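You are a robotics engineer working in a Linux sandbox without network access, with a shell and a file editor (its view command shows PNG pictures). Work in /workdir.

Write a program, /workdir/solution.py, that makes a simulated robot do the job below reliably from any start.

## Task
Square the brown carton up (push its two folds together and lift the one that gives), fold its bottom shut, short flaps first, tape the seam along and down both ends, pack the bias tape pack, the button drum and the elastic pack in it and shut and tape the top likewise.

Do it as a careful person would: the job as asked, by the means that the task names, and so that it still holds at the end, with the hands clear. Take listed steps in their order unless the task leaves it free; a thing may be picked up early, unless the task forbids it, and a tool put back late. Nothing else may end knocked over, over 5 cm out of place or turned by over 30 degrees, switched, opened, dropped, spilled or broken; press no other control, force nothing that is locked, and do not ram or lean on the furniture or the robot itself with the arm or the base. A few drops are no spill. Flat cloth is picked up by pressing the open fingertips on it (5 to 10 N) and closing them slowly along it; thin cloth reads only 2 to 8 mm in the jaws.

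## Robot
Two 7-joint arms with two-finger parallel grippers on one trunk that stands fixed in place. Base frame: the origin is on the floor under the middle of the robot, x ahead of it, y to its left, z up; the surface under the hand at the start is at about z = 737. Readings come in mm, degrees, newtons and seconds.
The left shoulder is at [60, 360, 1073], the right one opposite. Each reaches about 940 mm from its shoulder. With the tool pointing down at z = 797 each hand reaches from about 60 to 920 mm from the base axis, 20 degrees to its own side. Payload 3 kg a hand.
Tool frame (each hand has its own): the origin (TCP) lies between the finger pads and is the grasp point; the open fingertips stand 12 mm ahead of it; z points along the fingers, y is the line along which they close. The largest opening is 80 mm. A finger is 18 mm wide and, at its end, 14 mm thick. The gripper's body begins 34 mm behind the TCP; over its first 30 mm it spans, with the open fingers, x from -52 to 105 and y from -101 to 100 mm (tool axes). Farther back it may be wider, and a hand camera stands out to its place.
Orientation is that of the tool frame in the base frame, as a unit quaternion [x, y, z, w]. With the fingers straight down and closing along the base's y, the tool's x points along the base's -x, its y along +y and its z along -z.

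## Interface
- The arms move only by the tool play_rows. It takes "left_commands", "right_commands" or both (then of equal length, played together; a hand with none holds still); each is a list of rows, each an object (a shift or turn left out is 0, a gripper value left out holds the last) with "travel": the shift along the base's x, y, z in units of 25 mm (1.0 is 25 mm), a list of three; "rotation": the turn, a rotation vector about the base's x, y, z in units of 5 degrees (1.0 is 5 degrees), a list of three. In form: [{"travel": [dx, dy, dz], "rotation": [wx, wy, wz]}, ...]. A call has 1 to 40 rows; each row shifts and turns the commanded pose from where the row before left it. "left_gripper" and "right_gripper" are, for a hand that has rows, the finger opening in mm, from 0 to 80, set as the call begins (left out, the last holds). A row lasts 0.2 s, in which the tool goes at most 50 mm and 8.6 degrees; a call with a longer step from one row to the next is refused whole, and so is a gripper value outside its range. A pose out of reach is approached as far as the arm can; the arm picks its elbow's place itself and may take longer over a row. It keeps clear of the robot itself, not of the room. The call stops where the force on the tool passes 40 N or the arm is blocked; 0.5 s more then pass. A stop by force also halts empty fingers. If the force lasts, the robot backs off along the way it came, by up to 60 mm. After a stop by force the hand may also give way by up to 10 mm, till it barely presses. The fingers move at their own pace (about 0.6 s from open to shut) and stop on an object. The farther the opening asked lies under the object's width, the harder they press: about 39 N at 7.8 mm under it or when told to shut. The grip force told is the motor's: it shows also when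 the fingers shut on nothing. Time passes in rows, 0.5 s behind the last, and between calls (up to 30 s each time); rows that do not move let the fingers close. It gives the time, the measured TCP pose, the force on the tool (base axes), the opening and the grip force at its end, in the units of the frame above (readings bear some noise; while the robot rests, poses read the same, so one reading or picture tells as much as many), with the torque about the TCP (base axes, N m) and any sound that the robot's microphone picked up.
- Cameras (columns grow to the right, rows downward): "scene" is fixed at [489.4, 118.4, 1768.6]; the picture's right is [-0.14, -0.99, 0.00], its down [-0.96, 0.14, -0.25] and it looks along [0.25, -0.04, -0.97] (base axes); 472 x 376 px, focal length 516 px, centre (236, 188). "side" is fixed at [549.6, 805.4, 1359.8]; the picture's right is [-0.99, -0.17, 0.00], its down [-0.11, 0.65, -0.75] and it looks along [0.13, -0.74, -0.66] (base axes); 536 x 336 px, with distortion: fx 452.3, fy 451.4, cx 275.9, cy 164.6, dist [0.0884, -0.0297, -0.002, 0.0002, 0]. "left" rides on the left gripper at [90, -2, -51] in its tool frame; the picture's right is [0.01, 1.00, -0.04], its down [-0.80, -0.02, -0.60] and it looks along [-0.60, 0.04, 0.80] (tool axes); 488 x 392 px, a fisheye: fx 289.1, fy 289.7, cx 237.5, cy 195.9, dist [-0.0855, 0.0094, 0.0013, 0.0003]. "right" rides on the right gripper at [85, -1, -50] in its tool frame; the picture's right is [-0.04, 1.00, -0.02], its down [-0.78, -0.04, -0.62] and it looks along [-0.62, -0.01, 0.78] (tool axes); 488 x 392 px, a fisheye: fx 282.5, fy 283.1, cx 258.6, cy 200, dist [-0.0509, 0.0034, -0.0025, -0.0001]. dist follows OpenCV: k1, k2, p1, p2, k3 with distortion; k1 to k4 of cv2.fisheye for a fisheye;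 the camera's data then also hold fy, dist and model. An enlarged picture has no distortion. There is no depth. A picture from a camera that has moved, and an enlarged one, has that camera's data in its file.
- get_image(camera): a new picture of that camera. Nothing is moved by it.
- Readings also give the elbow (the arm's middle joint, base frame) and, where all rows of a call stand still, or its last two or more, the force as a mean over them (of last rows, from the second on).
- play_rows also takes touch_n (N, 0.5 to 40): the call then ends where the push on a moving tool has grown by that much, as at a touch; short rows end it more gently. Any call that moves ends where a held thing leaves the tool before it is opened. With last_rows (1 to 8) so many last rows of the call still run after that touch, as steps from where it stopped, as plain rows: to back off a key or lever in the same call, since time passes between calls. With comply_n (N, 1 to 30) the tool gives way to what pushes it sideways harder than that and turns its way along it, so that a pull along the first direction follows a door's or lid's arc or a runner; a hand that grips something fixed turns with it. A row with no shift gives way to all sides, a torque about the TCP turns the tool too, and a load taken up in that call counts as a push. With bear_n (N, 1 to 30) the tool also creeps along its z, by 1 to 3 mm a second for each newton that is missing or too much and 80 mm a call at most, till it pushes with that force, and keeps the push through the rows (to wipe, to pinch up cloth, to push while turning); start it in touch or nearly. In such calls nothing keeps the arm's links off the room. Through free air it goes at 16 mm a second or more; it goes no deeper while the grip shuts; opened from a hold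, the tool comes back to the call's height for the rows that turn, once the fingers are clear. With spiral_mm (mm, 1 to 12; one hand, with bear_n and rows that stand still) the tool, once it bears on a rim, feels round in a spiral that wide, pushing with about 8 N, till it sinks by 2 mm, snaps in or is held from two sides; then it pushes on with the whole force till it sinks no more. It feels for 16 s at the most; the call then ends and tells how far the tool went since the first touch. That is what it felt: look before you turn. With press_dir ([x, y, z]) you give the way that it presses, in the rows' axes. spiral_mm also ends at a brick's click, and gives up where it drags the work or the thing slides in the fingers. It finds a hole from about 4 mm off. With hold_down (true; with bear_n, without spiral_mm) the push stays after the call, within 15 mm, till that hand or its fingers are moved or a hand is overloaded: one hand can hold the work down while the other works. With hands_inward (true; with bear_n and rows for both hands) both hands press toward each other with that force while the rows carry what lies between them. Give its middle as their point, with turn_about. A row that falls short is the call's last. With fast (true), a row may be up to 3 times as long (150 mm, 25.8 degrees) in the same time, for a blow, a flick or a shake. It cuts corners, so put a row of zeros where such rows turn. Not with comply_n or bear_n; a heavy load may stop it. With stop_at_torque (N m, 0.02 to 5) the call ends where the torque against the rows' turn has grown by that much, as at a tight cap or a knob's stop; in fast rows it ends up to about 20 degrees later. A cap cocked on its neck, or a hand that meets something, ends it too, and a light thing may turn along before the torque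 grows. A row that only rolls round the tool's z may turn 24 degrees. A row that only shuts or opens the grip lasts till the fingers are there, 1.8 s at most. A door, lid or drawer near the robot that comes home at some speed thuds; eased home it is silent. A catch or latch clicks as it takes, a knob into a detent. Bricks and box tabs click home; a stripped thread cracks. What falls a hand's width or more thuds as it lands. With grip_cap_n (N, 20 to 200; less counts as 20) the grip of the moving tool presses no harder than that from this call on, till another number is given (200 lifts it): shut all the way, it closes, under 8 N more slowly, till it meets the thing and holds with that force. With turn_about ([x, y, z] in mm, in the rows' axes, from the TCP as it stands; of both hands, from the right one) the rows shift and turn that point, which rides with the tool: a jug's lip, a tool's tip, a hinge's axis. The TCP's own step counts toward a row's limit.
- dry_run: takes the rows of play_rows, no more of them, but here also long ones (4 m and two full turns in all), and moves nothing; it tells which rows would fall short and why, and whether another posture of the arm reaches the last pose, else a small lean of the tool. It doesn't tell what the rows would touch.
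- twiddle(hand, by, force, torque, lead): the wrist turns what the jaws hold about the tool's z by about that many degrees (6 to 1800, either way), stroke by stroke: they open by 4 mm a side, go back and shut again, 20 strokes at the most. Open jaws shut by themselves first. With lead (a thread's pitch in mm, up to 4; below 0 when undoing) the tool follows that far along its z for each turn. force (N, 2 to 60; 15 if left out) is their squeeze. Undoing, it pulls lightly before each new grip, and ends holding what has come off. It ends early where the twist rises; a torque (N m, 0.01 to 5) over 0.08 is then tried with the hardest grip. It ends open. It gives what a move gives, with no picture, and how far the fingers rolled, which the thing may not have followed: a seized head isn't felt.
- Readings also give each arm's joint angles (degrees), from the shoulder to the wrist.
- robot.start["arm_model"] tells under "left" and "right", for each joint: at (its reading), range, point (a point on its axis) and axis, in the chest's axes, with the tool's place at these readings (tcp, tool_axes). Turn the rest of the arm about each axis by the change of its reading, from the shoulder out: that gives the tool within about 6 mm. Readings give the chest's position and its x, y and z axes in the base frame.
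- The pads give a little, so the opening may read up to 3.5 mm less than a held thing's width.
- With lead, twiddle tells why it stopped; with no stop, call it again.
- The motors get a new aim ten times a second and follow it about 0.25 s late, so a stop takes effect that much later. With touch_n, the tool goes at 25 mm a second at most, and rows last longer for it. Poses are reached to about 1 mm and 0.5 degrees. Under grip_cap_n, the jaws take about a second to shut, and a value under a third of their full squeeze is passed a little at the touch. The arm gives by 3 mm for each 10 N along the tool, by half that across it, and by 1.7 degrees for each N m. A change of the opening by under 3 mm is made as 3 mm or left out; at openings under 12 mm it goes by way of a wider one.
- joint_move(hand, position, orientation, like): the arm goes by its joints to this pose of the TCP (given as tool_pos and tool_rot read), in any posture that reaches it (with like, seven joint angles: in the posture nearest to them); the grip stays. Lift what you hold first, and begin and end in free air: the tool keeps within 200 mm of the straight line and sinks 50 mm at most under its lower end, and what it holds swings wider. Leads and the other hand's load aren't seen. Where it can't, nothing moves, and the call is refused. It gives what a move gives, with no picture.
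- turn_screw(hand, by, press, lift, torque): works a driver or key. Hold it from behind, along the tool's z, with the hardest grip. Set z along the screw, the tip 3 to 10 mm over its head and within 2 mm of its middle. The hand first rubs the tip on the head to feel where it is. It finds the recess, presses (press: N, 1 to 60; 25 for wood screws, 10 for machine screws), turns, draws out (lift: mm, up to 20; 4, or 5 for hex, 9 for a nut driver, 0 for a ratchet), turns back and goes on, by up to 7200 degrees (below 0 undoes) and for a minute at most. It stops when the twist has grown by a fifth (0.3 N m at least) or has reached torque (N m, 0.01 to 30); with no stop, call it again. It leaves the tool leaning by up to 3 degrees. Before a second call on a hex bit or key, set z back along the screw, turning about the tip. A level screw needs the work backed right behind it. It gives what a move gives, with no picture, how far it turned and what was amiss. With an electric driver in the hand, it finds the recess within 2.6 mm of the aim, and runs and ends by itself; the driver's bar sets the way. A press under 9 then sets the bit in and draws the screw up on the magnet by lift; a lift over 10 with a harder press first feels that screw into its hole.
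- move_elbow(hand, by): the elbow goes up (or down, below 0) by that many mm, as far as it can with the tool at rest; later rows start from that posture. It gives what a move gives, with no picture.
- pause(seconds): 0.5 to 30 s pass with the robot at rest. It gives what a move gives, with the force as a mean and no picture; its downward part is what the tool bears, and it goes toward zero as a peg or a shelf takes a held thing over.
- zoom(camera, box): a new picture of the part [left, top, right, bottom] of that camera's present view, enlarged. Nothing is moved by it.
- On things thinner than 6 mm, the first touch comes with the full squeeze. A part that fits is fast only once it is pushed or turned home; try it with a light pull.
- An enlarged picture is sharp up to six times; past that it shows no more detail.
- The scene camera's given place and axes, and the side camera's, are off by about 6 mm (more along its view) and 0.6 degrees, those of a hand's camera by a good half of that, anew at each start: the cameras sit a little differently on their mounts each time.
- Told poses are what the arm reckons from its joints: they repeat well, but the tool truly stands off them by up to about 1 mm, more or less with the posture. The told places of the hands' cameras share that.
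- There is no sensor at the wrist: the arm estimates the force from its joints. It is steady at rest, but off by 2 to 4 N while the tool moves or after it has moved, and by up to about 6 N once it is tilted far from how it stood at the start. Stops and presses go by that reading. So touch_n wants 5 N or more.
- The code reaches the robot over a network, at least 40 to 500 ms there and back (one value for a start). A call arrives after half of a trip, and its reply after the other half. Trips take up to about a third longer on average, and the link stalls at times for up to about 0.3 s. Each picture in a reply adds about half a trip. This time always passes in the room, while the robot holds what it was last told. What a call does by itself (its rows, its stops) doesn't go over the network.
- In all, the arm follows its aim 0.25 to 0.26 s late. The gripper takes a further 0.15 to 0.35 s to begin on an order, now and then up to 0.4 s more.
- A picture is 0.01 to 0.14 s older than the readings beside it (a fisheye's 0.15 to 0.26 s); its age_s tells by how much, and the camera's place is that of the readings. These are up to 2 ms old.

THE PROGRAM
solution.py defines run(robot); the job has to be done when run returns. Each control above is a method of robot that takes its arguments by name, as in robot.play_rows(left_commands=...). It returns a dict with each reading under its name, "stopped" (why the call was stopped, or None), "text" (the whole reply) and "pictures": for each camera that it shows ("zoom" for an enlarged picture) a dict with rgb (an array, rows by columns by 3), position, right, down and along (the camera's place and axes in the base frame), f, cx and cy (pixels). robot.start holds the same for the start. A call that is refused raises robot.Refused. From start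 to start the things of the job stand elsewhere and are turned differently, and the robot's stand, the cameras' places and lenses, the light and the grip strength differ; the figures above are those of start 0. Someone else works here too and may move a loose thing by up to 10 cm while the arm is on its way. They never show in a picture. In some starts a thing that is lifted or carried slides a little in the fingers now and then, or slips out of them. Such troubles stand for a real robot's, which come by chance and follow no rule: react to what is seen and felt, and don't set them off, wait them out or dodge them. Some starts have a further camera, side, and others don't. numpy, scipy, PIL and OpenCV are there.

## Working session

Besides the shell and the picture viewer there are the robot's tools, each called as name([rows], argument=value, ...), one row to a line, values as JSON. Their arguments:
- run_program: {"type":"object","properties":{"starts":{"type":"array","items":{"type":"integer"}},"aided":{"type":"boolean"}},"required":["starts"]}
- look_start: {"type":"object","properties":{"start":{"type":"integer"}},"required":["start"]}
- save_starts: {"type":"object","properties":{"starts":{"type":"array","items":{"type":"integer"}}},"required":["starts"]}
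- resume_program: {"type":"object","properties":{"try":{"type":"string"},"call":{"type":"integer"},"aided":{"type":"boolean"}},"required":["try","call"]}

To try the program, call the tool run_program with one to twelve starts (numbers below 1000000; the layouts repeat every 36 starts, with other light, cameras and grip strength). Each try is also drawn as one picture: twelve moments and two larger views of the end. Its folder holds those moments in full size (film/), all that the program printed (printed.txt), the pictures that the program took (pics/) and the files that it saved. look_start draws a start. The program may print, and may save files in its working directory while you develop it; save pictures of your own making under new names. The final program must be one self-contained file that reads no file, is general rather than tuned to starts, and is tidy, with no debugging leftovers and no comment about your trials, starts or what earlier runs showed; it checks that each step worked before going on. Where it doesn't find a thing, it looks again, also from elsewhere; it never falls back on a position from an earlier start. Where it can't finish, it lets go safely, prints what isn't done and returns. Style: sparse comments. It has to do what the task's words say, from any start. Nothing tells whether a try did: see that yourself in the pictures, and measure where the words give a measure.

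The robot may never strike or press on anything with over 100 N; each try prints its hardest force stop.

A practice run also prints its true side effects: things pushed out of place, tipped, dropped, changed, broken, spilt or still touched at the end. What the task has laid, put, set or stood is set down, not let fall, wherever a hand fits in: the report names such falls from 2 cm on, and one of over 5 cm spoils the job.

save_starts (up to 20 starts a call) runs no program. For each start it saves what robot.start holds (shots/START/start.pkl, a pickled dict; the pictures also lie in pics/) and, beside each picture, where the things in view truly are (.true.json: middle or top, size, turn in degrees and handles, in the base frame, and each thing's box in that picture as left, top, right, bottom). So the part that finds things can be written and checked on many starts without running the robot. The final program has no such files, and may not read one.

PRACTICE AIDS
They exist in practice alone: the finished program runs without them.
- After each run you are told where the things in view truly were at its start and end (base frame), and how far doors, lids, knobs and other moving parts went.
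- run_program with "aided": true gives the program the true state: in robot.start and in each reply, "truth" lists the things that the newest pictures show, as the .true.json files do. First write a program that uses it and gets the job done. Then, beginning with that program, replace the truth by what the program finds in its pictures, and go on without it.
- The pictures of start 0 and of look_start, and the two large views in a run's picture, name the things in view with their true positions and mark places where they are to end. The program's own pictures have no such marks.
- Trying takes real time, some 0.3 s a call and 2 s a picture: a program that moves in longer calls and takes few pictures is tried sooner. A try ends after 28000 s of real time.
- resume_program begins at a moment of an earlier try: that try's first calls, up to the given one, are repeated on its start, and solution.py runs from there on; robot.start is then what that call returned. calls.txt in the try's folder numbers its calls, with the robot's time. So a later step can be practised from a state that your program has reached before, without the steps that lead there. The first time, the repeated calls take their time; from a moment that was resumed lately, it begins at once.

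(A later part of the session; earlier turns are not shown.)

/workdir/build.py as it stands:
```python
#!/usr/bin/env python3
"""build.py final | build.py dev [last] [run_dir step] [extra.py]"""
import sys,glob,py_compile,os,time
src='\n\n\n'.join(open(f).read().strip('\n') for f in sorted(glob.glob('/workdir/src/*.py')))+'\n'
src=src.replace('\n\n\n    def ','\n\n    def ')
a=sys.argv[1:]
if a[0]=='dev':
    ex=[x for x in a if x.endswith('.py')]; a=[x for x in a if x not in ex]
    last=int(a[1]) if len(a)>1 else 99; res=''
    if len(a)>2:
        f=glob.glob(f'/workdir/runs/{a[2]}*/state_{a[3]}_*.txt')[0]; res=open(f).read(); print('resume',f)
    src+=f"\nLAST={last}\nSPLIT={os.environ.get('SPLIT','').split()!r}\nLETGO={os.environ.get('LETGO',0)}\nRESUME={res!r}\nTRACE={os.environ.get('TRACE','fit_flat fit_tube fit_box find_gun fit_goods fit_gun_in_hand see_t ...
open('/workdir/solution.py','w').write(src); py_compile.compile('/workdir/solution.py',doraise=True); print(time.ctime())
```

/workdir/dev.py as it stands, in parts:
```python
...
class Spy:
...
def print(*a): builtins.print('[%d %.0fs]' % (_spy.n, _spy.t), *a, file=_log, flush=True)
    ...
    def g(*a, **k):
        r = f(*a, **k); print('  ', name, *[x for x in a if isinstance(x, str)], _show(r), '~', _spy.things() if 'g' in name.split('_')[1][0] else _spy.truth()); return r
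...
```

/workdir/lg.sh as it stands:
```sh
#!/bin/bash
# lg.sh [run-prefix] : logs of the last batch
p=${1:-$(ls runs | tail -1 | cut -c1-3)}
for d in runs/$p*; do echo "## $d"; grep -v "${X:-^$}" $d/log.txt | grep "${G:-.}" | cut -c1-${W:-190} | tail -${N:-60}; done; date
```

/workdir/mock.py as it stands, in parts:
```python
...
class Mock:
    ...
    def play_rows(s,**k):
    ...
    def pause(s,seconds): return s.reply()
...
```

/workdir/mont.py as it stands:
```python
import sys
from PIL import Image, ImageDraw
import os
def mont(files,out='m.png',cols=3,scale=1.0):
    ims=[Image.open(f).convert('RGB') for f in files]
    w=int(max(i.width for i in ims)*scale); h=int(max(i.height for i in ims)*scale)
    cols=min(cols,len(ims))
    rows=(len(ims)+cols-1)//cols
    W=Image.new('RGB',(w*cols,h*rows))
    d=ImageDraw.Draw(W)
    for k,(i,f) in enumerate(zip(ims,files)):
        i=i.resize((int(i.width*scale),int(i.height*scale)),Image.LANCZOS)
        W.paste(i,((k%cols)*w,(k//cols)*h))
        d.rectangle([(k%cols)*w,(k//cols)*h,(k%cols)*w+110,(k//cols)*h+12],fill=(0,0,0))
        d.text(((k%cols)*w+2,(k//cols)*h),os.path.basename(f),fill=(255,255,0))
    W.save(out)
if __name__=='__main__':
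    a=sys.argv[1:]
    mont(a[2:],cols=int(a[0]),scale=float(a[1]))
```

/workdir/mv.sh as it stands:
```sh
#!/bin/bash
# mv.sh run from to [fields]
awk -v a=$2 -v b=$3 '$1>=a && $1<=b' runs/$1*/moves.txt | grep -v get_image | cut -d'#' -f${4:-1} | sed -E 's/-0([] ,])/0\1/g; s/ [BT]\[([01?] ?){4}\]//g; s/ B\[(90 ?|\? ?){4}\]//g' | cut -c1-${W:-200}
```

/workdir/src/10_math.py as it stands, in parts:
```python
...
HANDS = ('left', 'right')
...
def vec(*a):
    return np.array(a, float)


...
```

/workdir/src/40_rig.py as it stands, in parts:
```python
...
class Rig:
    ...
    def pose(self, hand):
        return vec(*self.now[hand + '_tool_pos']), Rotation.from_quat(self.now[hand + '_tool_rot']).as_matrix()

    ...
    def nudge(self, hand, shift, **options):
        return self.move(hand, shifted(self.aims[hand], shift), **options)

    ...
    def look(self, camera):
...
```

```bash
cd /workdir && ./mv.sh 042 116 135 | sed -E 's/fold_(short|long)_flaps//; s/ t90//'; python3 mont.py 3 1 $(ls runs/042_start37/pics/*.png | tail -3)
```

```text
116  L 471,142,981 F-1,1,0 w0 R 620,-13,987 F3,0,0 w3 W87 B[84 89 0 43] box 530,50,874 y10  
117  L 476,116,966 F-1,2,0 w0 R 620,-13,986 F3,-1,1 w3 W87 B[84 89 0 43] box 530,50,874 y10  
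118  L 477,112,964 F-1,2,1 w0 R 620,-13,986 F2,-1,1 w3 W87 B[84 89 0 43] box 530,50,874 y10  
119  L 477,108,961 F-1,3,0 w0 R 620,-13,986 F2,-1,1 w3 W87 B[84 89 0 43] box 530,50,874 y10  
120  L 478,104,959 F-1,4,2 w0 R 620,-13,986 F2,-2,0 w3 W87 B[84 89 0 46] box 530,49,874 y10  
121  L 478,95,960 F-3,6,0 w0 R 621,-15,986 F3,-4,-1 w4 W87 B[84 89 1 47] box 530,43,874 y12  
122  L 482,81,965 F-4,4,0 w0 R 621,-15,986 F5,-5,0 w4 W87 B[85 89 2 51] box 528,40,873 y13  
123  L 483,77,962 F-4,8,2 w0 R 621,-15,986 F5,-7,0 w4 W87 B[86 89 2 55] box 528,40,873 y13  
124  L 483,75,959 F-4,7,5 w0 R 621,-15,986 F5,-7,0 w4 W87 B[86 89 2 60] box 528,40,873 y13  
125  L 484,73,956 F-2,5,5 w0 R 621,-15,986 F4,-6,0 w4 W87 B[87 89 2 68] box 528,40,874 y13  
126  L 484,72,950 F-2,4,6 w0 R 621,-15,986 F5,-6,0 w4 W87 B[88 89 2 77] box 528,40,873 y13  
127  L 484,71,947 F-2,4,8 w0 R 621,-15,986 F4,-5,0 w4 W87 B[89 90 2 84] box 528,40,873 y13  
128  L 484,72,942 F-3,4,13 w0 R 620,-15,986 F4,-5,0 w4 W87 B[90 90 2 90] box 528,40,873 y13  
129  L 484,70,942 F-2,2,13 w0 R 621,-15,986 F0,-1,1 w80 W87 B[90 90 1 90] box 528,40,873 y13  
130  L 484,70,942 F-1,2,13 w0 R 596,-15,988 F1,1,2 w80 W87 B[90 90 1 90] box 528,40,873 y13  
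131  L 484,71,942 F-2,2,13 w0 R 594,-2,989 F0,-4,1 w80 W87 B[90 90 6 90] box 528,40,873 y13  
132  L 484,72,942 F-3,5,13 w0 R 591,16,985 F2,-4,3 w80 W88 B[90 90 22 90] T[0 0 0 2] box 528,42,873 y13  
133  L 484,72,942 F-3,5,13 w0 R 588,32,975 F1,-5,5 w80 W88 B[90 90 41 90] T[0 0 0 2] box 528,42,873 y13  
134  L 484,72,942 F-3,6,13 w0 R 576,50,968 F2,-3,5 w80 W87 B[90 90 59 90] T[0 0 0 2] box 528,42,873 y13  
135  L 484,72,942 F-3,5,13 w0 R 574,58,953 F3,-4,6 w80 W87 B[90 90 77 90] T[0 0 0 2] box 528,42,873 y13  
```

View /workdir/m.png

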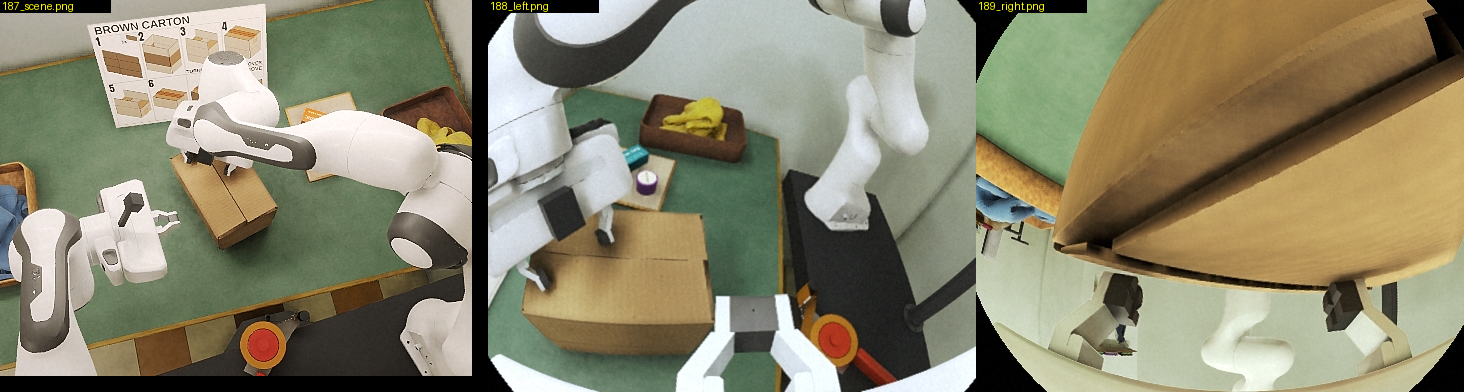

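```bash
cd /workdir && W=300 ./lg.sh 042; W=260 ./mv.sh 042 136 160 1,2,3 | sed -E 's/fold_(short|long)_flaps//; s/ t90//; s/\| tape 610.*//'; python3 mont.py 3 0.7 runs/042_start37/film/{06,07,08,09,10,11}*
```

```text
## runs/042_start37
[137 239s] done 5 fold the long bottom flaps W87 B[90 90 90 90] T[0 -0 -1 3] box 528,44,873 y13 t90 
[141 245s]    fit_box (530.1,39.5,13.0,920.0) 1.03 ~ W87 B[90 90 90 90] T[0 -0 -1 3] box 528,44,873 y13 t90
[145 252s]    find_gun (545.6,369.4,20.2,747.0) ~ tape 578,400,776 y20 t0 | tape 610,-323,774 y-122 t0 | button 553,-251,775 y112 t0 | elastic 667,-256,773 y54 t0
[151 267s] >> roll heard: thud | stopped in row 16 (left hand): the held thing left the tool
[151 267s] FAILED 6 tape the bottom Slipped('stopped in row 16 (left hand): the held thing left the tool; the commanded pose is now the measured one') W88 B[90 90 87 85] T[0 -0 -1 3] box 528,44,873 y13 t90 go:479 < _split:1167 < move:489 < roll:976 < tape:979
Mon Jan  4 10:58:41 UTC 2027
136  L 484,72,942 F-2,6,12 w0 R 576,62,940 F-6,-6,16 w80 W87 T[0 0 0 2] box 528,42,873 y13  # 18,2,14,142,67,26,-16 22,36,14,88,21,70,-121 # tape 610,-323,774 y-122 t0 | button 553,-251,775 y112 t0 | elastic 667,-256,773 y54 t0
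137  L 477,110,977 F0,0,-1 w0 R 575,64,940 F-5,-1,17 w80 W87 T[0 0 -1 3] box 528,44,873 y13  # 16,-7,12,147,61,33,-13 22,36,14,88,21,70,-121 # tape 610,-323,774 y-122 t0 | button 553,-251,775 y112 t0 | elastic 667,-256,773 y54 t0
138 tape L 457,227,1027 F-1,0,-1 w0 R 575,64,940 F-5,1,17 w80 W87 T[0 0 -1 3] box 528,44,873 y13  # 6,-23,2,153,48,48,-14 22,36,14,88,21,70,-121 # tape 610,-323,774 y-122 t0 | button 553,-251,775 y112 t0 | elastic 667,-256,773 y54 t0
139 tape L 492,262,988 F-1,0,0 w0 R 575,64,940 F-5,0,16 w80 W87 T[0 0 -1 3] box 528,44,873 y13  # 11,-11,2,144,1,47,-68 22,36,14,88,21,70,-121 # tape 610,-323,774 y-122 t0 | button 553,-251,775 y112 t0 | elastic 667,-256,773 y54 t0
142 tape L 550,352,1097 F-2,0,0 w0 R 575,64,940 F-5,0,16 w80 W87 T[0 0 -1 3] box 528,44,873 y13  # -3,-11,4,127,0,64,14 22,36,14,88,21,70,-121 # tape 610,-323,774 y-122 t0 | button 553,-251,775 y112 t0 | elastic 667,-256,773 y54 t0
143 fetch_gun L 547,370,909 F-1,0,-1 w56 R 575,64,940 F-5,0,16 w80 W87 T[? 0 -1 3] box 528,44,873 y13  # -4,5,3,140,-1,36,20 22,36,14,88,21,70,-121 # tape 578,400,776 y20 t0 
146 fetch_gun L 546,369,824 F-2,0,0 w56 R 575,64,940 F-4,0,16 w80 W87 T[? 0 -1 3] box 528,44,873 y13  # -3,17,2,140,-2,23,21 22,36,14,88,21,70,-121 # tape 578,400,776 y20 t0 
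147 fetch_gun L 545,369,780 F-2,0,1 w56 R 575,64,940 F-4,0,16 w80 W87 T[? 0 -1 3] box 528,44,873 y13  # -3,24,2,138,-3,18,21 22,36,14,88,21,70,-121 # tape 578,400,776 y20 t0 
148 fetch_gun L 545,369,779 F-2,0,1 w22 R 575,64,940 F-4,0,16 w80 W87 T[? 0 -1 3] box 528,44,873 y13  # -3,24,2,138,-3,17,21 22,36,14,88,21,70,-121 # tape 578,400,776 y20 t0 
149 fetch_gun L 546,369,930 F-1,1,-5 w22 R 575,64,940 F-4,0,16 w80 W87 T[? 0 -1 3] box 528,44,873 y13  # -3,2,2,139,0,39,19 22,36,14,88,21,70,-121 # tape 576,399,911 y20 t21 
150 tape L 550,352,1097 F0,1,-5 w22 R 575,64,940 F-5,-1,16 w80 W87 T[? 0 -1 3] box 528,44,873 y13  # -2,-11,3,127,0,64,13 22,36,14,88,21,70,-121 # tape 584,378,1078 y13 t20 
151 roll L 432,172,1117 F-2,0,-1 w0 R 576,64,944 F-1,-2,10 w80 W88 B[90 90 87 85] T[0 0 -1 3] box 528,44,873 y13 heard: thud | stopped in row 16 (left hand): the held thing left the tool # -1,-21,0,152,81,85,66 22,36,14,88,21,70,-121 # tape 610,-323,774 y-
```

View /workdir/m.png

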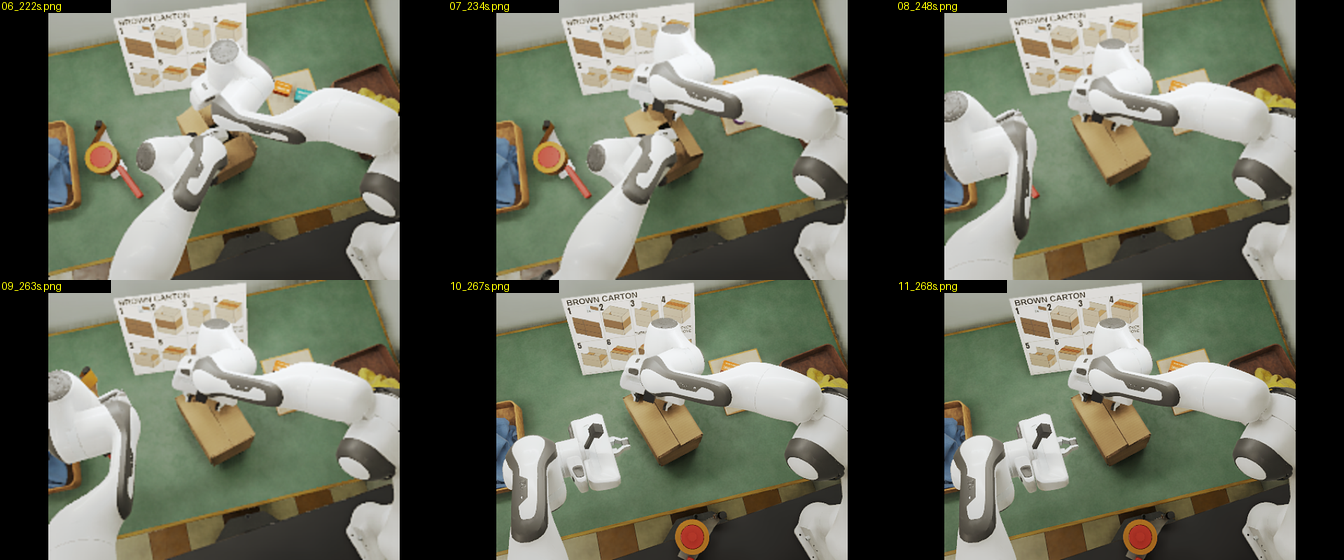

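```bash
cd /workdir && cat > exp/g1.py <<'E'
def gst(job,t):
    r=job.rig.now; g=_spy.T['red tape gun']
    print(t,'z%.0f'%(r['left_tool_pos'][2]-job.table),'F',vec(*r['left_wrist_force']),'M',vec(*r['left_ft_torque'])*100,'w',r['left_grip_width'],'gf',r['left_gripper_force'],'gun',(vec(*g['centre'])-job.rig.pose('left')[0])@job.rig.pose('left')[1],g['yaw'],g['tilt'],'red tape gun' in _spy.fresh)
def extra(job):
    rig=job.rig
    for h in HANDS: rig.aims[h]=rig.pose(h)
    rig.now=_spy.pause(seconds=.5); gst(job,'0'); print(_spy.T['red tape gun'])
    for i in range(6):
        rig.nudge('left',Z*(5 if i<3 else 15),step=5); gst(job,i)
    rig.now=_spy.pause(seconds=4); gst(job,'p'); rig.look('left')
    for i in range(3):
        rig.nudge('left',Z*30,step=20); gst(job,i)
    rig.now=_spy.pause(seconds=8); gst(job,'p'); rig.look('left')
E
./build.py dev 6 042 6 exp/g1.py
```

```text
resume /workdir/runs/042_start37/state_6_137.txt
Mon Jan  4 10:59:01 2027
```

resume_program(try="042_start37", call=148, aided=true)

```text
start 37: the program ran to its end; ended at 287 s after 16 calls; force stops 0; side effects: post carton back bottom is still touched; post carton front bottom is still touched; tape gun is still touched; picture: runs/043_start37/film.png
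truly, at the start (base frame, mm): brown carton middle [611.0, 144.0, 749.0], turned -97.0 degrees; bias tape pack middle [610.0, -323.0, 774.0], turned -122.0 degrees; brown carton inside top [567.0, 149.0, 825.0], turned -97.0 degrees; button drum middle [553.0, -251.0, 775.0], turned 112.0 degrees; elastic pack middle [667.0, -256.0, 773.0], turned 54.0 degrees; red tape gun middle [578.0, 400.0, 776.0], turned 20.0 degrees; brown carton left wall middle [615.0, 178.0, 755.0], turned to 2.0 degrees (shut 90.0, open 0.0); brown carton left bottom flap middle [531.0, 188.0, 755.0], turned to 0.0 degrees (shut 90.0, open 0.0); brown carton left top flap middle [700.0, 169.0, 755.0], turned to 0.0 degrees (shut 90.0, open 0.0); brown carton front bottom flap middle [523.0, 154.0, 749.0], turned to 0.0 degrees (shut 90.0, open 0.0); brown carton front top flap middle [700.0, 133.0, 749.0], turned to 0.0 degrees (shut 90.0, open 0.0); order board middle [614.0, -286.0, 753.0], turned -92.0 degrees; brown carton back wall middle [594.0, -5.0, 758.0], turned to 178.0 degrees (shut 90.0, open 0.0); brown carton back bottom flap middle [506.0, 5.0, 758.0], turned to 0.0 degrees (shut 90.0, open 0.0); carton leaflet middle [874.0, 40.0, 880.0], turned -100.0 degrees; small yellow t-shirt middle [473.0, -529.0, 797.0], its own corners (two of the hem, then the upper outer ends) [[484.0, -608.0, 767.0], [470.0, -536.0, 767.0], [568.0, -473.0, 767.0], [401.0, -590.0, 767.0]], the middle of its top edge [490.0, -444.0, 771.0], 20% lying open
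truly, at the end (base frame, mm): brown carton middle [542.0, -32.0, 873.0], turned 13.0 degrees; brown carton inside top [525.0, 43.0, 918.0], turned 13.0 degrees; elastic pack middle [667.0, -256.0, 773.0], turned 54.0 degrees; brown carton right bottom flap middle [600.0, 62.0, 920.0], turned to 90.0 degrees (shut 90.0, open 0.0); brown carton back bottom flap middle [523.0, 82.0, 924.0], turned to 90.3 degrees (shut 90.0, open 0.0); red tape gun middle [575.0, 398.0, 912.0], turned 20.0 degrees; brown carton front bottom flap middle [534.0, 5.0, 924.0], turned to 90.3 degrees (shut 90.0, open 0.0); brown carton right wall middle [637.0, 69.0, 873.0], turned to 87.4 degrees (shut 90.0, open 0.0); brown carton back wall middle [514.0, 119.0, 873.0], turned to 92.6 degrees (shut 90.0, open 0.0); brown carton left bottom flap middle [457.0, 25.0, 920.0], turned to 90.0 degrees (shut 90.0, open 0.0); brown carton right top flap middle [637.0, 69.0, 788.0], turned to -0.1 degrees (shut 90.0, open 0.0); brown carton back top flap middle [514.0, 117.0, 785.0], turned to 3.0 degrees (shut 90.0, open 0.0); brown carton left wall middle [419.0, 18.0, 873.0], turned to 87.4 degrees (shut 90.0, open 0.0); brown carton front top flap middle [543.0, -33.0, 785.0], turned to -1.0 degrees (shut 90.0, open 0.0); brown carton left top flap middle [419.0, 18.0, 789.0], turned to 0.0 degrees (shut 90.0, open 0.0); blue shorts middle [642.0, 625.0, 798.0], its own corners (two of the hem, then the upper outer ends) [[687.0, 669.0, 767.0], [576.0, 661.0, 767.0], [561.0, 685.0, 791.0], [694.0, 711.0, 770.0]], the middle of its top edge [558.0, 642.0, 811.0], 19% lying open
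truly, parts that move: brown carton left wall turns from 90 (shut) to 0 (open) degrees: 2 at the start, 2 to 87.7 on the way, 87.4 at the end; brown carton left bottom flap turns from 90 (shut) to 0 (open) degrees: 0 at the start, 0 to 90 on the way, 90 at the end; brown carton left top flap turns from 90 (shut) to 0 (open) degrees: 0 at the start, 0 to 0 on the way, 0 at the end; brown carton front bottom flap turns from 90 (shut) to 0 (open) degrees: 0 at the start, -0.2 to 90.3 on the way, 90.3 at the end; brown carton front top flap turns from 90 (shut) to 0 (open) degrees: 0 at the start, -1.4 to 1.1 on the way, -1 at the end; brown carton back wall turns from 90 (shut) to 0 (open) degrees: 178 at the start, 92.3 to 178 on the way, 92.6 at the end; brown carton back bottom flap turns from 90 (shut) to 0 (open) degrees: 0 at the start, 0 to 90.3 on the way, 90.3 at the end; brown carton right bottom flap turns from 90 (shut) to 0 (open) degrees: 88.5 at the start, 88.5 to 90 on the way, 90 at the end
```

```bash
cd /workdir && W=400 ./lg.sh 043; python3 mont.py 3 1 $(ls runs/043_start37/pics/*left.png | tail -2) $(ls runs/042_start37/pics/*left.png | tail -2| head -1)
```

```text
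## runs/043_start37
[137 259s] DIVERGED left [476.9 109.5 976.6] [545.7 368.7 779.2]
[138 260s] 0 z32 F [-1.8  0.2  1. ] M [-15. -20.   1.] w 22.1 gf 20.9 gun [-41.1  18.2   3.3] 20.0 0 True
[138 260s] {'name': 'red tape gun', 'centre': [578.0, 400.0, 776.0], 'size': [307.0, 125.0, 58.0], 'yaw': 20.0, 'tilt': 0, 'foot_top_z': [747.0, 805.0], 'handles': [[497.0, 351.0, 776.0]]}
[139 261s] 0 z36 F [-1.7  0.2 -3.3] M [-40. -13. -14.] w 22.1 gf 20.9 gun [-41.   18.1   3.7] 20.0 1 True
[140 263s] 1 z42 F [ 0.2  0.4 -2.7] M [-35. -21. -13.] w 22.1 gf 21.1 gun [-40.6  17.7   5.3] 20.0 3 True
[141 264s] 2 z47 F [-0.4 -0.1 -4.7] M [-30.  14.  -7.] w 22.1 gf 21.1 gun [-40.6  17.7   6.1] 20.0 5 True
[142 266s] 3 z62 F [-0.9  0.2 -3.5] M [-12. -10. -14.] w 22.1 gf 21.6 gun [-40.1  18.5  10.5] 20.0 9 True
[143 267s] 4 z78 F [-2.6  0.8 -3. ] M [-26.  -7. -24.] w 22.1 gf 20.8 gun [-39.3  18.2  14.1] 20.0 14 True
[144 269s] 5 z93 F [-0.8  0.1 -5.2] M [-13.  16. -15.] w 22.1 gf 21.3 gun [-37.8  18.5  16.9] 20.0 19 True
[145 273s] p z93 F [-0.8  0.1 -5. ] M [-13.  16. -16.] w 22.1 gf 20.8 gun [-37.8  18.4  17. ] 20.0 19 True
[148 275s] 0 z123 F [-1.8  0.5 -4.8] M [-37. -13. -30.] w 22.1 gf 21.3 gun [-38.1  18.1  17.7] 20.0 20 True
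[149 276s] 1 z153 F [ 0.3 -0.2 -5.3] M [-10.  35.  -1.] w 22.1 gf 20.9 gun [-37.9  17.4  17.6] 20.0 20 True
[150 277s] 2 z183 F [ 0.2  0.8 -4.2] M [-41.  29.  -1.] w 22.1 gf 20.5 gun [-37.7  17.4  18. ] 20.0 20 True
[151 286s] p z183 F [ 0.3  0.9 -4. ] M [-36.  29.   5.] w 22.1 gf 20.9 gun [-37.7  17.4  17.8] 20.0 20 True
[153 287s] END real 61 s
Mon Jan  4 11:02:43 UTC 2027
```

View /workdir/m.png

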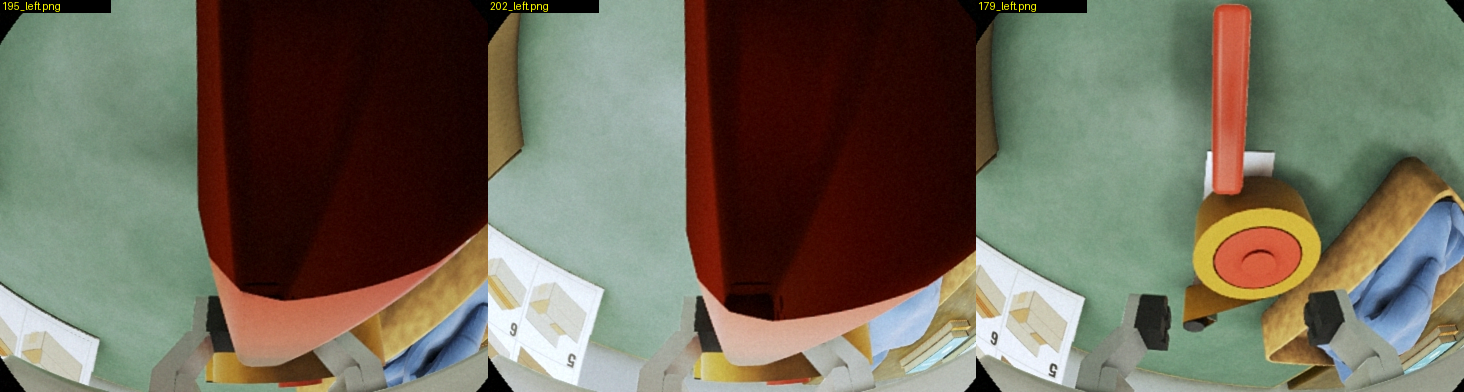

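```bash
cd /workdir && cat > solution.py <<'E'
def run(robot):
    f=open('log.txt','w')
    rows=[{'travel':[0,0,0]}]*8
    def g(w,**k):
        r=robot.play_rows(left_commands=rows,right_commands=rows,left_gripper=w,right_gripper=w,**k)
        if w==0: print(k,r['left_gripper_force'],r['right_gripper_force'],end=' | ',file=f,flush=True)
    g(0); g(40); g(0,grip_cap_n=200); g(40); g(0); g(40); g(0,grip_cap_n=20); g(40); g(0,grip_cap_n=200); g(40); g(0,grip_cap_n=150)
E
grep -rhoE "gripper_force: [0-9.]+" runs/0*/log.txt runs/0*/printed.txt | sort | uniq -c | head
```

```text
      2 gripper_force: 0.1
      1 gripper_force: 30.3
      1 gripper_force: 30.5
```

run_program(starts=[37,0,38,39], aided=true)

```text
start 37: the program ran to its end; ended at 30 s after 11 calls; force stops 0; side effects: none; picture: runs/044_start37/film.png
truly, at the start (base frame, mm): brown carton middle [611.0, 144.0, 749.0], turned -97.0 degrees; bias tape pack middle [610.0, -323.0, 774.0], turned -122.0 degrees; brown carton inside top [567.0, 149.0, 825.0], turned -97.0 degrees; button drum middle [553.0, -251.0, 775.0], turned 112.0 degrees; elastic pack middle [667.0, -256.0, 773.0], turned 54.0 degrees; red tape gun middle [578.0, 400.0, 776.0], turned 20.0 degrees; brown carton left wall middle [615.0, 178.0, 755.0], turned to 2.0 degrees (shut 90.0, open 0.0); brown carton left bottom flap middle [531.0, 188.0, 755.0], turned to 0.0 degrees (shut 90.0, open 0.0); brown carton left top flap middle [700.0, 169.0, 755.0], turned to 0.0 degrees (shut 90.0, open 0.0); brown carton front bottom flap middle [523.0, 154.0, 749.0], turned to 0.0 degrees (shut 90.0, open 0.0); brown carton front top flap middle [700.0, 133.0, 749.0], turned to 0.0 degrees (shut 90.0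, open 0.0); order board middle [614.0, -286.0, 753.0], turned -92.0 degrees; brown carton back wall middle [594.0, -5.0, 758.0], turned to 178.0 degrees (shut 90.0, open 0.0); brown carton back bottom flap middle [506.0, 5.0, 758.0], turned to 0.0 degrees (shut 90.0, open 0.0); carton leaflet middle [874.0, 40.0, 880.0], turned -100.0 degrees; small yellow t-shirt middle [473.0, -529.0, 797.0], its own corners (two of the hem, then the upper outer ends) [[484.0, -608.0, 767.0], [470.0, -536.0, 767.0], [568.0, -473.0, 767.0], [401.0, -590.0, 767.0]], the middle of its top edge [490.0, -444.0, 771.0], 20% lying open
truly, at the end (base frame, mm): brown carton middle [611.0, 144.0, 749.0], turned -97.0 degrees; bias tape pack middle [610.0, -323.0, 774.0], turned -122.0 degrees; brown carton inside top [567.0, 149.0, 825.0], turned -97.0 degrees; button drum middle [553.0, -251.0, 775.0], turned 112.0 degrees; elastic pack middle [667.0, -256.0, 773.0], turned 54.0 degrees; red tape gun middle [578.0, 400.0, 776.0], turned 20.0 degrees; brown carton left wall middle [615.0, 178.0, 755.0], turned to 2.0 degrees (shut 90.0, open 0.0); brown carton left bottom flap middle [531.0, 188.0, 755.0], turned to 0.0 degrees (shut 90.0, open 0.0); brown carton left top flap middle [700.0, 169.0, 755.0], turned to 0.0 degrees (shut 90.0, open 0.0); brown carton front bottom flap middle [523.0, 154.0, 749.0], turned to 0.0 degrees (shut 90.0, open 0.0); brown carton front top flap middle [700.0, 133.0, 749.0], turned to 0.0 degrees (shut 90.0, open 0.0); order board middle [614.0, -286.0, 753.0], turned -92.0 degrees; brown carton back wall middle [594.0, -5.0, 758.0], turned to 178.0 degrees (shut 90.0, open 0.0); brown carton back bottom flap middle [506.0, 5.0, 758.0], turned to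 0.0 degrees (shut 90.0, open 0.0); carton leaflet middle [874.0, 40.0, 880.0], turned -100.0 degrees; small yellow t-shirt middle [473.0, -529.0, 797.0], its own corners (two of the hem, then the upper outer ends) [[484.0, -608.0, 767.0], [470.0, -536.0, 767.0], [568.0, -473.0, 767.0], [401.0, -590.0, 767.0]], the middle of its top edge [490.0, -444.0, 771.0], 20% lying open
truly, parts that move: brown carton left wall turns from 90 (shut) to 0 (open) degrees: 2 at the start, 2 to 2 on the way, 2 at the end; brown carton left bottom flap turns from 90 (shut) to 0 (open) degrees: 0 at the start, 0 to 0 on the way, 0 at the end; brown carton left top flap turns from 90 (shut) to 0 (open) degrees: 0 at the start, 0 to 0 on the way, 0 at the end; brown carton front bottom flap turns from 90 (shut) to 0 (open) degrees: 0 at the start, 0 to 0 on the way, 0 at the end; brown carton front top flap turns from 90 (shut) to 0 (open) degrees: 0 at the start, 0 to 0 on the way, 0 at the end; brown carton back wall turns from 90 (shut) to 0 (open) degrees: 178 at the start, 178 to 178 on the way, 178 at the end; brown carton back bottom flap turns from 90 (shut) to 0 (open) degrees: 0 at the start, 0 to 0 on the way, 0 at the end

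start 0: the program ran to its end; ended at 32 s after 11 calls; force stops 0; side effects: none; picture: runs/044_start0/film.png
truly, at the start (base frame, mm): brown carton middle [676.0, 270.0, 739.0], turned -92.0 degrees; bias tape pack middle [707.0, -217.0, 765.0], turned -46.0 degrees; brown carton inside top [631.0, 272.0, 816.0], turned -92.0 degrees; button drum middle [677.0, -121.0, 766.0], turned -99.0 degrees; elastic pack middle [766.0, -140.0, 764.0], turned 176.0 degrees; brown carton left bottom flap middle [592.0, 309.0, 745.0], turned to 0.0 degrees (shut 90.0, open 0.0); brown carton front bottom flap middle [587.0, 274.0, 739.0], turned to 0.0 degrees (shut 90.0, open 0.0); brown carton left wall middle [677.0, 305.0, 745.0], turned to 2.0 degrees (shut 90.0, open 0.0); brown carton back bottom flap middle [581.0, 124.0, 748.0], turned to 0.0 degrees (shut 90.0, open 0.0); brown carton right bottom flap middle [583.0, 89.0, 741.0], turned to -0.0 degrees (shut 90.0, open 0.0); brown carton back wall middle [669.0, 120.0, 748.0], turned to 178.0 degrees (shut 90.0, open 0.0); brown carton left top flap middle [762.0, 301.0, 745.0], turned to 0.0 degrees (shut 90.0, open 0.0); brown carton front top flap middle [765.0, 266.0, 739.0], turned to 0.0 degrees (shut 90.0, open 0.0); order board middle [725.0, -175.0, 743.0], turned -99.0 degrees; brown carton right wall middle [668.0, 85.0, 741.0], turned to 2.0 degrees (shut 90.0, open 0.0); small yellow t-shirt middle [645.0, -415.0, 790.0], its own corners (two of the hem, then the upper outer ends) [[634.0, -493.0, 760.0], [640.0, -421.0, 760.0], [752.0, -387.0, 760.0], [559.0, -453.0, 760.0]], the middle of its top edge [685.0, -337.0, 764.0], 20% lying open
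truly, at the end (base frame, mm): brown carton middle [676.0, 270.0, 739.0], turned -92.0 degrees; bias tape pack middle [707.0, -217.0, 765.0], turned -46.0 degrees; brown carton inside top [631.0, 272.0, 816.0], turned -92.0 degrees; button drum middle [677.0, -121.0, 766.0], turned -99.0 degrees; elastic pack middle [766.0, -140.0, 764.0], turned 176.0 degrees; brown carton left bottom flap middle [592.0, 309.0, 745.0], turned to 0.0 degrees (shut 90.0, open 0.0); brown carton front bottom flap middle [587.0, 274.0, 739.0], turned to 0.0 degrees (shut 90.0, open 0.0); brown carton left wall middle [677.0, 305.0, 745.0], turned to 2.0 degrees (shut 90.0, open 0.0); brown carton back bottom flap middle [581.0, 124.0, 748.0], turned to 0.0 degrees (shut 90.0, open 0.0); brown carton right bottom flap middle [583.0, 89.0, 741.0], turned to -0.0 degrees (shut 90.0, open 0.0); brown carton back wall middle [669.0, 120.0, 748.0], turned to 178.0 degrees (shut 90.0, open 0.0); brown carton left top flap middle [762.0, 301.0, 745.0], turned to 0.0 degrees (shut 90.0, open 0.0); brown carton front top flap middle [765.0, 266.0, 739.0], turned to 0.0 degrees (shut 90.0, open 0.0); order board middle [725.0, -175.0, 743.0], turned -99.0 degrees; brown carton right wall middle [668.0, 85.0, 741.0], turned to 2.0 degrees (shut 90.0, open 0.0); small yellow t-shirt middle [645.0, -415.0, 790.0], its own corners (two of the hem, then the upper outer ends) [[634.0, -493.0, 760.0], [640.0, -421.0, 760.0], [752.0, -387.0, 760.0], [559.0, -453.0, 760.0]], the middle of its top edge [685.0, -337.0, 764.0], 20% lying open
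truly, parts that move: brown carton left bottom flap turns from 90 (shut) to 0 (open) degrees: 0 at the start, 0 to 0 on the way, 0 at the end; brown carton front bottom flap turns from 90 (shut) to 0 (open) degrees: 0 at the start, 0 to 0 on the way, 0 at the end; brown carton left wall turns from 90 (shut) to 0 (open) degrees: 2 at the start, 2 to 2 on the way, 2 at the end; brown carton back bottom flap turns from 90 (shut) to 0 (open) degrees: 0 at the start, 0 to 0 on the way, 0 at the end; brown carton right bottom flap turns from 90 (shut) to 0 (open) degrees: -0 at the start, -0 to -0 on the way, -0 at the end; brown carton back wall turns from 90 (shut) to 0 (open) degrees: 178 at the start, 178 to 178 on the way, 178 at the end; brown carton left top flap turns from 90 (shut) to 0 (open) degrees: 0 at the start, 0 to 0 on the way, 0 at the end; brown carton front top flap turns from 90 (shut) to 0 (open) degrees: 0 at the start, 0 to 0 on the way, 0 at the end

start 38: the program ran to its end; ended at 33 s after 11 calls; force stops 0; side effects: none; picture: runs/044_start38/film.png
truly, at the start (base frame, mm): bias tape pack middle [694.0, -239.0, 756.0], turned -129.0 degrees; brown carton inside top [605.0, 220.0, 809.0], turned -156.0 degrees; button drum middle [630.0, -172.0, 757.0], turned -176.0 degrees; elastic pack middle [733.0, -168.0, 755.0], turned 119.0 degrees; order board middle [690.0, -203.0, 736.0], turned -93.0 degrees; brown carton back top flap middle [523.0, 37.0, 741.0], turned to 0.0 degrees (shut 90.0, open 0.0); brown carton back bottom flap middle [450.0, 199.0, 741.0], turned to 0.0 degrees (shut 90.0, open 0.0); brown carton front top flap middle [659.0, 98.0, 732.0], turned to 0.0 degrees (shut 90.0, open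 0.0); brown carton front bottom flap middle [586.0, 260.0, 732.0], turned to 0.0 degrees (shut 90.0, open 0.0); small yellow t-shirt middle [669.0, -439.0, 782.0], its own corners (two of the hem, then the upper outer ends) [[676.0, -518.0, 752.0], [665.0, -447.0, 752.0], [766.0, -387.0, 751.0], [594.0, -497.0, 751.0]], the middle of its top edge [689.0, -355.0, 755.0], 20% lying open; brown carton left bottom flap middle [620.0, 271.0, 739.0], turned to 0.0 degrees (shut 90.0, open 0.0); brown carton back wall middle [486.0, 118.0, 741.0], turned to 178.0 degrees (shut 90.0, open 0.0); brown carton left top flap middle [690.0, 116.0, 739.0], turned to 0.0 degrees (shut 90.0, open 0.0); brown carton left wall middle [655.0, 194.0, 739.0], turned to 2.0 degrees (shut 90.0, open 0.0); dark willow basket middle [678.0, -442.0, 768.0], turned 2.0 degrees
truly, at the end (base frame, mm): bias tape pack middle [694.0, -239.0, 756.0], turned -129.0 degrees; brown carton inside top [605.0, 220.0, 809.0], turned -156.0 degrees; button drum middle [630.0, -172.0, 757.0], turned -176.0 degrees; elastic pack middle [733.0, -168.0, 755.0], turned 119.0 degrees; order board middle [690.0, -203.0, 736.0], turned -93.0 degrees; brown carton back top flap middle [523.0, 37.0, 741.0], turned to 0.0 degrees (shut 90.0, open 0.0); brown carton back bottom flap middle [450.0, 199.0, 741.0], turned to 0.0 degrees (shut 90.0, open 0.0); brown carton front top flap middle [659.0, 98.0, 732.0], turned to 0.0 degrees (shut 90.0, open 0.0); brown carton front bottom flap middle [586.0, 260.0, 732.0], turned to 0.0 degrees (shut 90.0, open 0.0); small yellow t-shirt middle [669.0, -439.0, 782.0], its own corners (two of the hem, then the upper outer ends) [[676.0, -518.0, 752.0], [665.0, -447.0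, 752.0], [766.0, -387.0, 751.0], [594.0, -497.0, 751.0]], the middle of its top edge [689.0, -355.0, 755.0], 20% lying open; brown carton left bottom flap middle [620.0, 271.0, 739.0], turned to 0.0 degrees (shut 90.0, open 0.0); brown carton back wall middle [486.0, 118.0, 741.0], turned to 178.0 degrees (shut 90.0, open 0.0); brown carton left top flap middle [690.0, 116.0, 739.0], turned to 0.0 degrees (shut 90.0, open 0.0); brown carton left wall middle [655.0, 194.0, 739.0], turned to 2.0 degrees (shut 90.0, open 0.0); dark willow basket middle [678.0, -442.0, 768.0], turned 2.0 degrees
truly, parts that move: brown carton back top flap turns from 90 (shut) to 0 (open) degrees: 0 at the start, 0 to 0 on the way, 0 at the end; brown carton back bottom flap turns from 90 (shut) to 0 (open) degrees: 0 at the start, 0 to 0 on the way, 0 at the end; brown carton front top flap turns from 90 (shut) to 0 (open) degrees: 0 at the start, 0 to 0 on the way, 0 at the end; brown carton front bottom flap turns from 90 (shut) to 0 (open) degrees: 0 at the start, 0 to 0 on the way, 0 at the end; brown carton left bottom flap turns from 90 (shut) to 0 (open) degrees: 0 at the start, 0 to 0 on the way, 0 at the end; brown carton back wall turns from 90 (shut) to 0 (open) degrees: 178 at the start, 178 to 178 on the way, 178 at the end; brown carton left top flap turns from 90 (shut) to 0 (open) degrees: 0 at the start, 0 to 0 on the way, 0 at the end; brown carton left wall turns from 90 (shut) to 0 (open) degrees: 2 at the start, 2 to 2 on the way, 2 at the end

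start 39: the program ran to its end; ended at 32 s after 11 calls; force stops 0; side effects: none; picture: runs/044_start39/film.png
truly, at the start (base frame, mm): brown carton middle [702.0, 283.0, 745.0], turned -105.0 degrees; bias tape pack middle [705.0, -201.0, 770.0], turned -10.0 degrees; brown carton inside top [659.0, 294.0, 821.0], turned -105.0 degrees; button drum middle [659.0, -107.0, 769.0], turned 107.0 degrees; elastic pack middle [749.0, -135.0, 769.0], turned -45.0 degrees; brown carton back bottom flap middle [577.0, 161.0, 754.0], turned to 0.0 degrees (shut 90.0, open 0.0); brown carton right bottom flap middle [572.0, 127.0, 747.0], turned to -0.0 degrees (shut 90.0, open 0.0); brown carton front bottom flap middle [617.0, 306.0, 745.0], turned to 0.0 degrees (shut 90.0, open 0.0); brown carton left bottom flap middle [630.0, 339.0, 751.0], turned to 0.0 degrees (shut 90.0, open 0.0); brown carton back wall middle [663.0, 138.0, 754.0], turned to 178.0 degrees (shut 90.0, open 0.0); brown carton left wall middle [712.0, 316.0, 751.0], turned to 2.0 degrees (shut 90.0, open 0.0); order board middle [714.0, -169.0, 749.0], turned -86.0 degrees
truly, at the end (base frame, mm): brown carton middle [702.0, 283.0, 745.0], turned -105.0 degrees; bias tape pack middle [705.0, -201.0, 770.0], turned -10.0 degrees; brown carton inside top [659.0, 294.0, 821.0], turned -105.0 degrees; button drum middle [659.0, -107.0, 769.0], turned 107.0 degrees; elastic pack middle [749.0, -135.0, 769.0], turned -45.0 degrees; brown carton back bottom flap middle [577.0, 161.0, 754.0], turned to 0.0 degrees (shut 90.0, open 0.0); brown carton front bottom flap middle [617.0, 306.0, 745.0], turned to 0.0 degrees (shut 90.0, open 0.0); brown carton left bottom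 flap middle [630.0, 339.0, 751.0], turned to 0.0 degrees (shut 90.0, open 0.0); brown carton back wall middle [663.0, 138.0, 754.0], turned to 178.0 degrees (shut 90.0, open 0.0); brown carton left wall middle [712.0, 316.0, 751.0], turned to 2.0 degrees (shut 90.0, open 0.0); order board middle [714.0, -169.0, 749.0], turned -86.0 degrees
truly, parts that move: brown carton back bottom flap turns from 90 (shut) to 0 (open) degrees: 0 at the start, 0 to 0 on the way, 0 at the end; brown carton right bottom flap turns from 90 (shut) to 0 (open) degrees: -0 at the start, -0 to -0 on the way, -0 at the end; brown carton front bottom flap turns from 90 (shut) to 0 (open) degrees: 0 at the start, 0 to 0 on the way, 0 at the end; brown carton left bottom flap turns from 90 (shut) to 0 (open) degrees: 0 at the start, 0 to 0 on the way, 0 at the end; brown carton back wall turns from 90 (shut) to 0 (open) degrees: 178 at the start, 178 to 178 on the way, 178 at the end; brown carton left wall turns from 90 (shut) to 0 (open) degrees: 2 at the start, 2 to 2 on the way, 2 at the end
```

```bash
cd /workdir && W=400 ./lg.sh 044
```

```text
## runs/044_start0
{} 30.8 30.7 | {'grip_cap_n': 200} 30.4 30.5 | {} 29.7 30.6 | {'grip_cap_n': 20} 22.7 20.0 | {'grip_cap_n': 200} 30.1 30.2 | {'grip_cap_n': 150} 30.2 30.5 | 
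## runs/044_start37
{} 16.5 14.9 | {'grip_cap_n': 200} 16.5 16.0 | {} 16.6 16.5 | {'grip_cap_n': 20} 16.5 16.5 | {'grip_cap_n': 200} 16.2 16.4 | {'grip_cap_n': 150} 17.2 16.7 | 
## runs/044_start38
{} 28.7 29.7 | {'grip_cap_n': 200} 31.8 32.1 | {} 31.8 31.3 | {'grip_cap_n': 20} 23.7 25.2 | {'grip_cap_n': 200} 31.9 31.8 | {'grip_cap_n': 150} 31.8 31.8 | 
## runs/044_start39
{} 32.0 28.7 | {'grip_cap_n': 200} 32.6 32.2 | {} 32.7 32.7 | {'grip_cap_n': 20} 0.0 0.0 | {'grip_cap_n': 200} 32.7 32.2 | {'grip_cap_n': 150} 32.7 32.2 | 
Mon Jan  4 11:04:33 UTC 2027
```

```bash
cd /workdir && grep -h "roller" runs/027_start0/log.txt | head -17 | sed -E 's/ +/ /g; s/ FR \[[^]]*\]//; s/ box.*//'; echo; grep -h "roller\|heard" runs/028_start0/log.txt | sed -E 's/ +/ /g; s/ FR \[[^]]*\]//' | cut -c1-120| head -30; ls runs/02[5-8]_start0/pics | grep -v json | tr '\n' ' '; ls pics | head -30 | tr '\n' ' '
```

```text
near roller [-139.2 1.5 -49.1] F [ 5.4 -1. -1.9] M-0.22 21.9
(-120, -50, 85) roller [-125.5 0.6 -50.1] F [-0.8 -0. -1.2] M0.45 21.9
(-120, -20, 85) roller [-125.3 1.2 -20.4] F [-0. -0.5 -3.5] M0.41 21.9
(-120, 3, 85) roller [-125.2 1.1 2.9] F [ 1.6 -0.8 -2.9] M0.33 21.9
(-119, 12, 85) roller [-119.9 0.5 12.6] F [ 2.6 -2.7 -3.4] M-0.08 21.9
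(-114, 18, 90) roller [-113.7 -0. 18.8] F [ 4.4 -2.4 -1. ] M-0.25 21.9
(-100, 18, 95) roller [-99.5 0.7 19.6] F [ 5. -2.6 2.9] M-0.39 21.9
(-95, 14, 100) roller [-91.9 0.2 19.5] F [ 6.3 -1.4 11.1] M-0.88 21.9
(-70, 13, 100) roller [-67.6 -0.5 19.5] F [ 2.2 -1.8 11.2] M-0.78 21.9
(-50, 13, 100) roller [-47.3 -0.9 19.5] F [ 2.2 -2.8 12.3] M-0.78 21.9
(-10, 13, 100) roller [-7.9 -0.5 19.3] F [ 2.2 -1.6 10.9] M-0.84 21.9
(40, 13, 95) roller [42.3 -0.2 19.4] F [ 1. -2. 12.5] M-0.66 21.9
(80, 13, 90) roller [81.7 -0.1 19.7] F [ 3.1 -1.3 12.5] M-0.55 21.9
(108, 14, 80) roller [106.4 -0.2 19.7] F [ 2.5 -0.7 13. ] M0.02 21.9
(108, 14, 60) roller [104.8 0.3 19.4] F [ 4.5 -1.4 9.1] M0.22 21.9
(110, 15, 40) roller [106.8 0.6 18.6] F [ 2.7 -1.5 5.8] M0.50 21.9
(118, 12, 40) roller [114.6 1.4 18.3] F [ 3.2 -1.8 6.3] M0.63 21.9

(108, 14, 60) roller [106. 0.1 18.8] F [ 5.7 -0.8 19.3] M0.72 21.9
(110, 15, 40) roller [105.7 0.3 16.2] F [ 1.7 -1. 8.2] M0.88 22.2
(120, 17, 40) roller [119.9 0.5 14.6] F [ 5. -1.9 4.4] M0.19 22.2
(131, 14, 38) roller [132.3 1.2 7.2] F [ 4.2 -1.3 -2.8] M-0.35 21.9
(133, 0, 38) roller [134.7 1.3 -6.5] F [ 4.4 -1.6 -0.1] M-0.46 21.9
(130, -8, 38) roller [131.3 1. -15.4] F [ 6.3 -1.7 -1. ] M-0.40 21.9
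 >> heard: rip
(122, -10, 38) roller [127.6 1.7 -18.2] F [10. -2.4 -0.6] M-0.98 21.9
 >> heard: rip
(122, -30, 38) roller [127.1 2.6 -37.7] F [ 9.1 -2.6 0. ] M-1.01 21.9
(122, -50, 38) roller [127.2 2.2 -57.8] F [ 8. -0.9 0.4] M-0.93 21.9
(124, -55, 50) roller [131. 2.5 -60.3] F [16. -1.5 -0.5] M-0.90 21.9
(130, -62, 60) roller [141.3 3.2 -60.9] F [23.1 -1. 11.5] M-1.08 22.2
(135, -70, 70) roller [148. 2.1 -60.5] F [ 6.1 -1. -3.3] M-0.29 22.2
 >> heard: snap
(138, -80, 80) roller [139.2 -0.1 -78.8] F [6.6 0.1 1. ] M-0.21 22.2
(145, -90, 85) roller [146.3 0.5 -89.2] F [ 8.7 0.4 -0.1] M-0.30 21.9
(170, -80, 85) roller [170.7 0.4 -79.3] F [ 3.7 -1. -1.7] M-0.15 21.9
(220, 0, 85) roller [220.5 -0.7 0.9] F [ 3.9 -0.6 -3.1] M-0.23 21.9
runs/025_start0/pics: 141_left.png 153_side.png 154_right.png 158_right.png 159_left.png 167_side.png  runs/026_start0/pics: 169_side.png  runs/027_start0/pics: 142_left.png 147_left.png 156_right.png 157_left.png 159_right.png 166_side.png 169_side.png 180_side.png 181_scene.png 185_side.png 186_right.png 200_side.png 201_right.png 202_scene.png 211_scene.png 212_side.png  runs/028_start0/pics: 203_side.png 204_left.png 205_scene.png 207_zoom.png 209_zoom.png 211_zoom.png 213_zoom.png 215_zoom.png 217_zoom.png 220_zoom.png 
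```

```bash
cd /workdir && python3 - <<'E'
from PIL import Image
a=Image.open('runs/042_start37/pics/179_left.png').crop((150,0,400,360)).resize((500,720),Image.LANCZOS)
b=Image.open('runs/027_start0/pics/180_side.png'); c=Image.open('runs/028_start0/pics/203_side.png')
W=Image.new('RGB',(1100,720)); W.paste(a,(0,0)); W.paste(b.resize((574,360)),(510,0)); W.paste(c.resize((574,360)),(510,360)); W.save('m.png')
E
ls runs/0[01]*/pics/*zoom.png | tr '\n' ' '; grep -n "ROLLER\|def gunpose" -A3 lib.py | head -20
```

```text
runs/002_start0/pics/001_zoom.png runs/002_start0/pics/002_zoom.png runs/002_start0/pics/005_zoom.png runs/002_start0/pics/006_zoom.png runs/004_start0/pics/002_zoom.png runs/004_start0/pics/027_zoom.png runs/004_start0/pics/037_zoom.png runs/005_start0/pics/003_zoom.png runs/005_start0/pics/005_zoom.png runs/005_start0/pics/007_zoom.png runs/005_start0/pics/010_zoom.png runs/005_start0/pics/013_zoom.png runs/005_start0/pics/014_zoom.png runs/005_start0/pics/041_zoom.png runs/005_start0/pics/051_zoom.png runs/008_start0/pics/025_zoom.png runs/008_start0/pics/027_zoom.png runs/008_start0/pics/030_zoom.png runs/008_start0/pics/032_zoom.png runs/009_start0/pics/025_zoom.png runs/009_start0/pics/031_zoom.png runs/009_start0/pics/032_zoom.png runs/009_start0/pics/036_zoom.png runs/009_start0/pics/037_zoom.png runs/009_start0/pics/051_zoom.png runs/009_start0/pics/052_zoom.png runs/010_start0/pics/021_zoom.png runs/010_start0/pics/023_zoom.png runs/010_start0/pics/025_zoom.png runs/012_start0/pics/086_zoom.png runs/013_start0/pics/088_zoom.png runs/013_start0/pics/090_zoom.png runs/014_start0/pics/089_zoom.png runs/014_start0/pics/116_zoom.png runs/015_start0/pics/089_zoom.png 121:ROLLER=V(-183,-32.5,4)
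122:def gunpose(P,phi,gz=Y):
123:    R=gunR(phi,gz); return (np.asarray(P,float)-R@ROLLER,R)
124-def zx(z,x):
125-    z=unit(z); x=unit(np.asarray(x,float)-z*np.dot(x,z)); return np.column_stack([x,np.cross(z,x),z])
126-def cs(d): return np.cos(np.radians(d))
```

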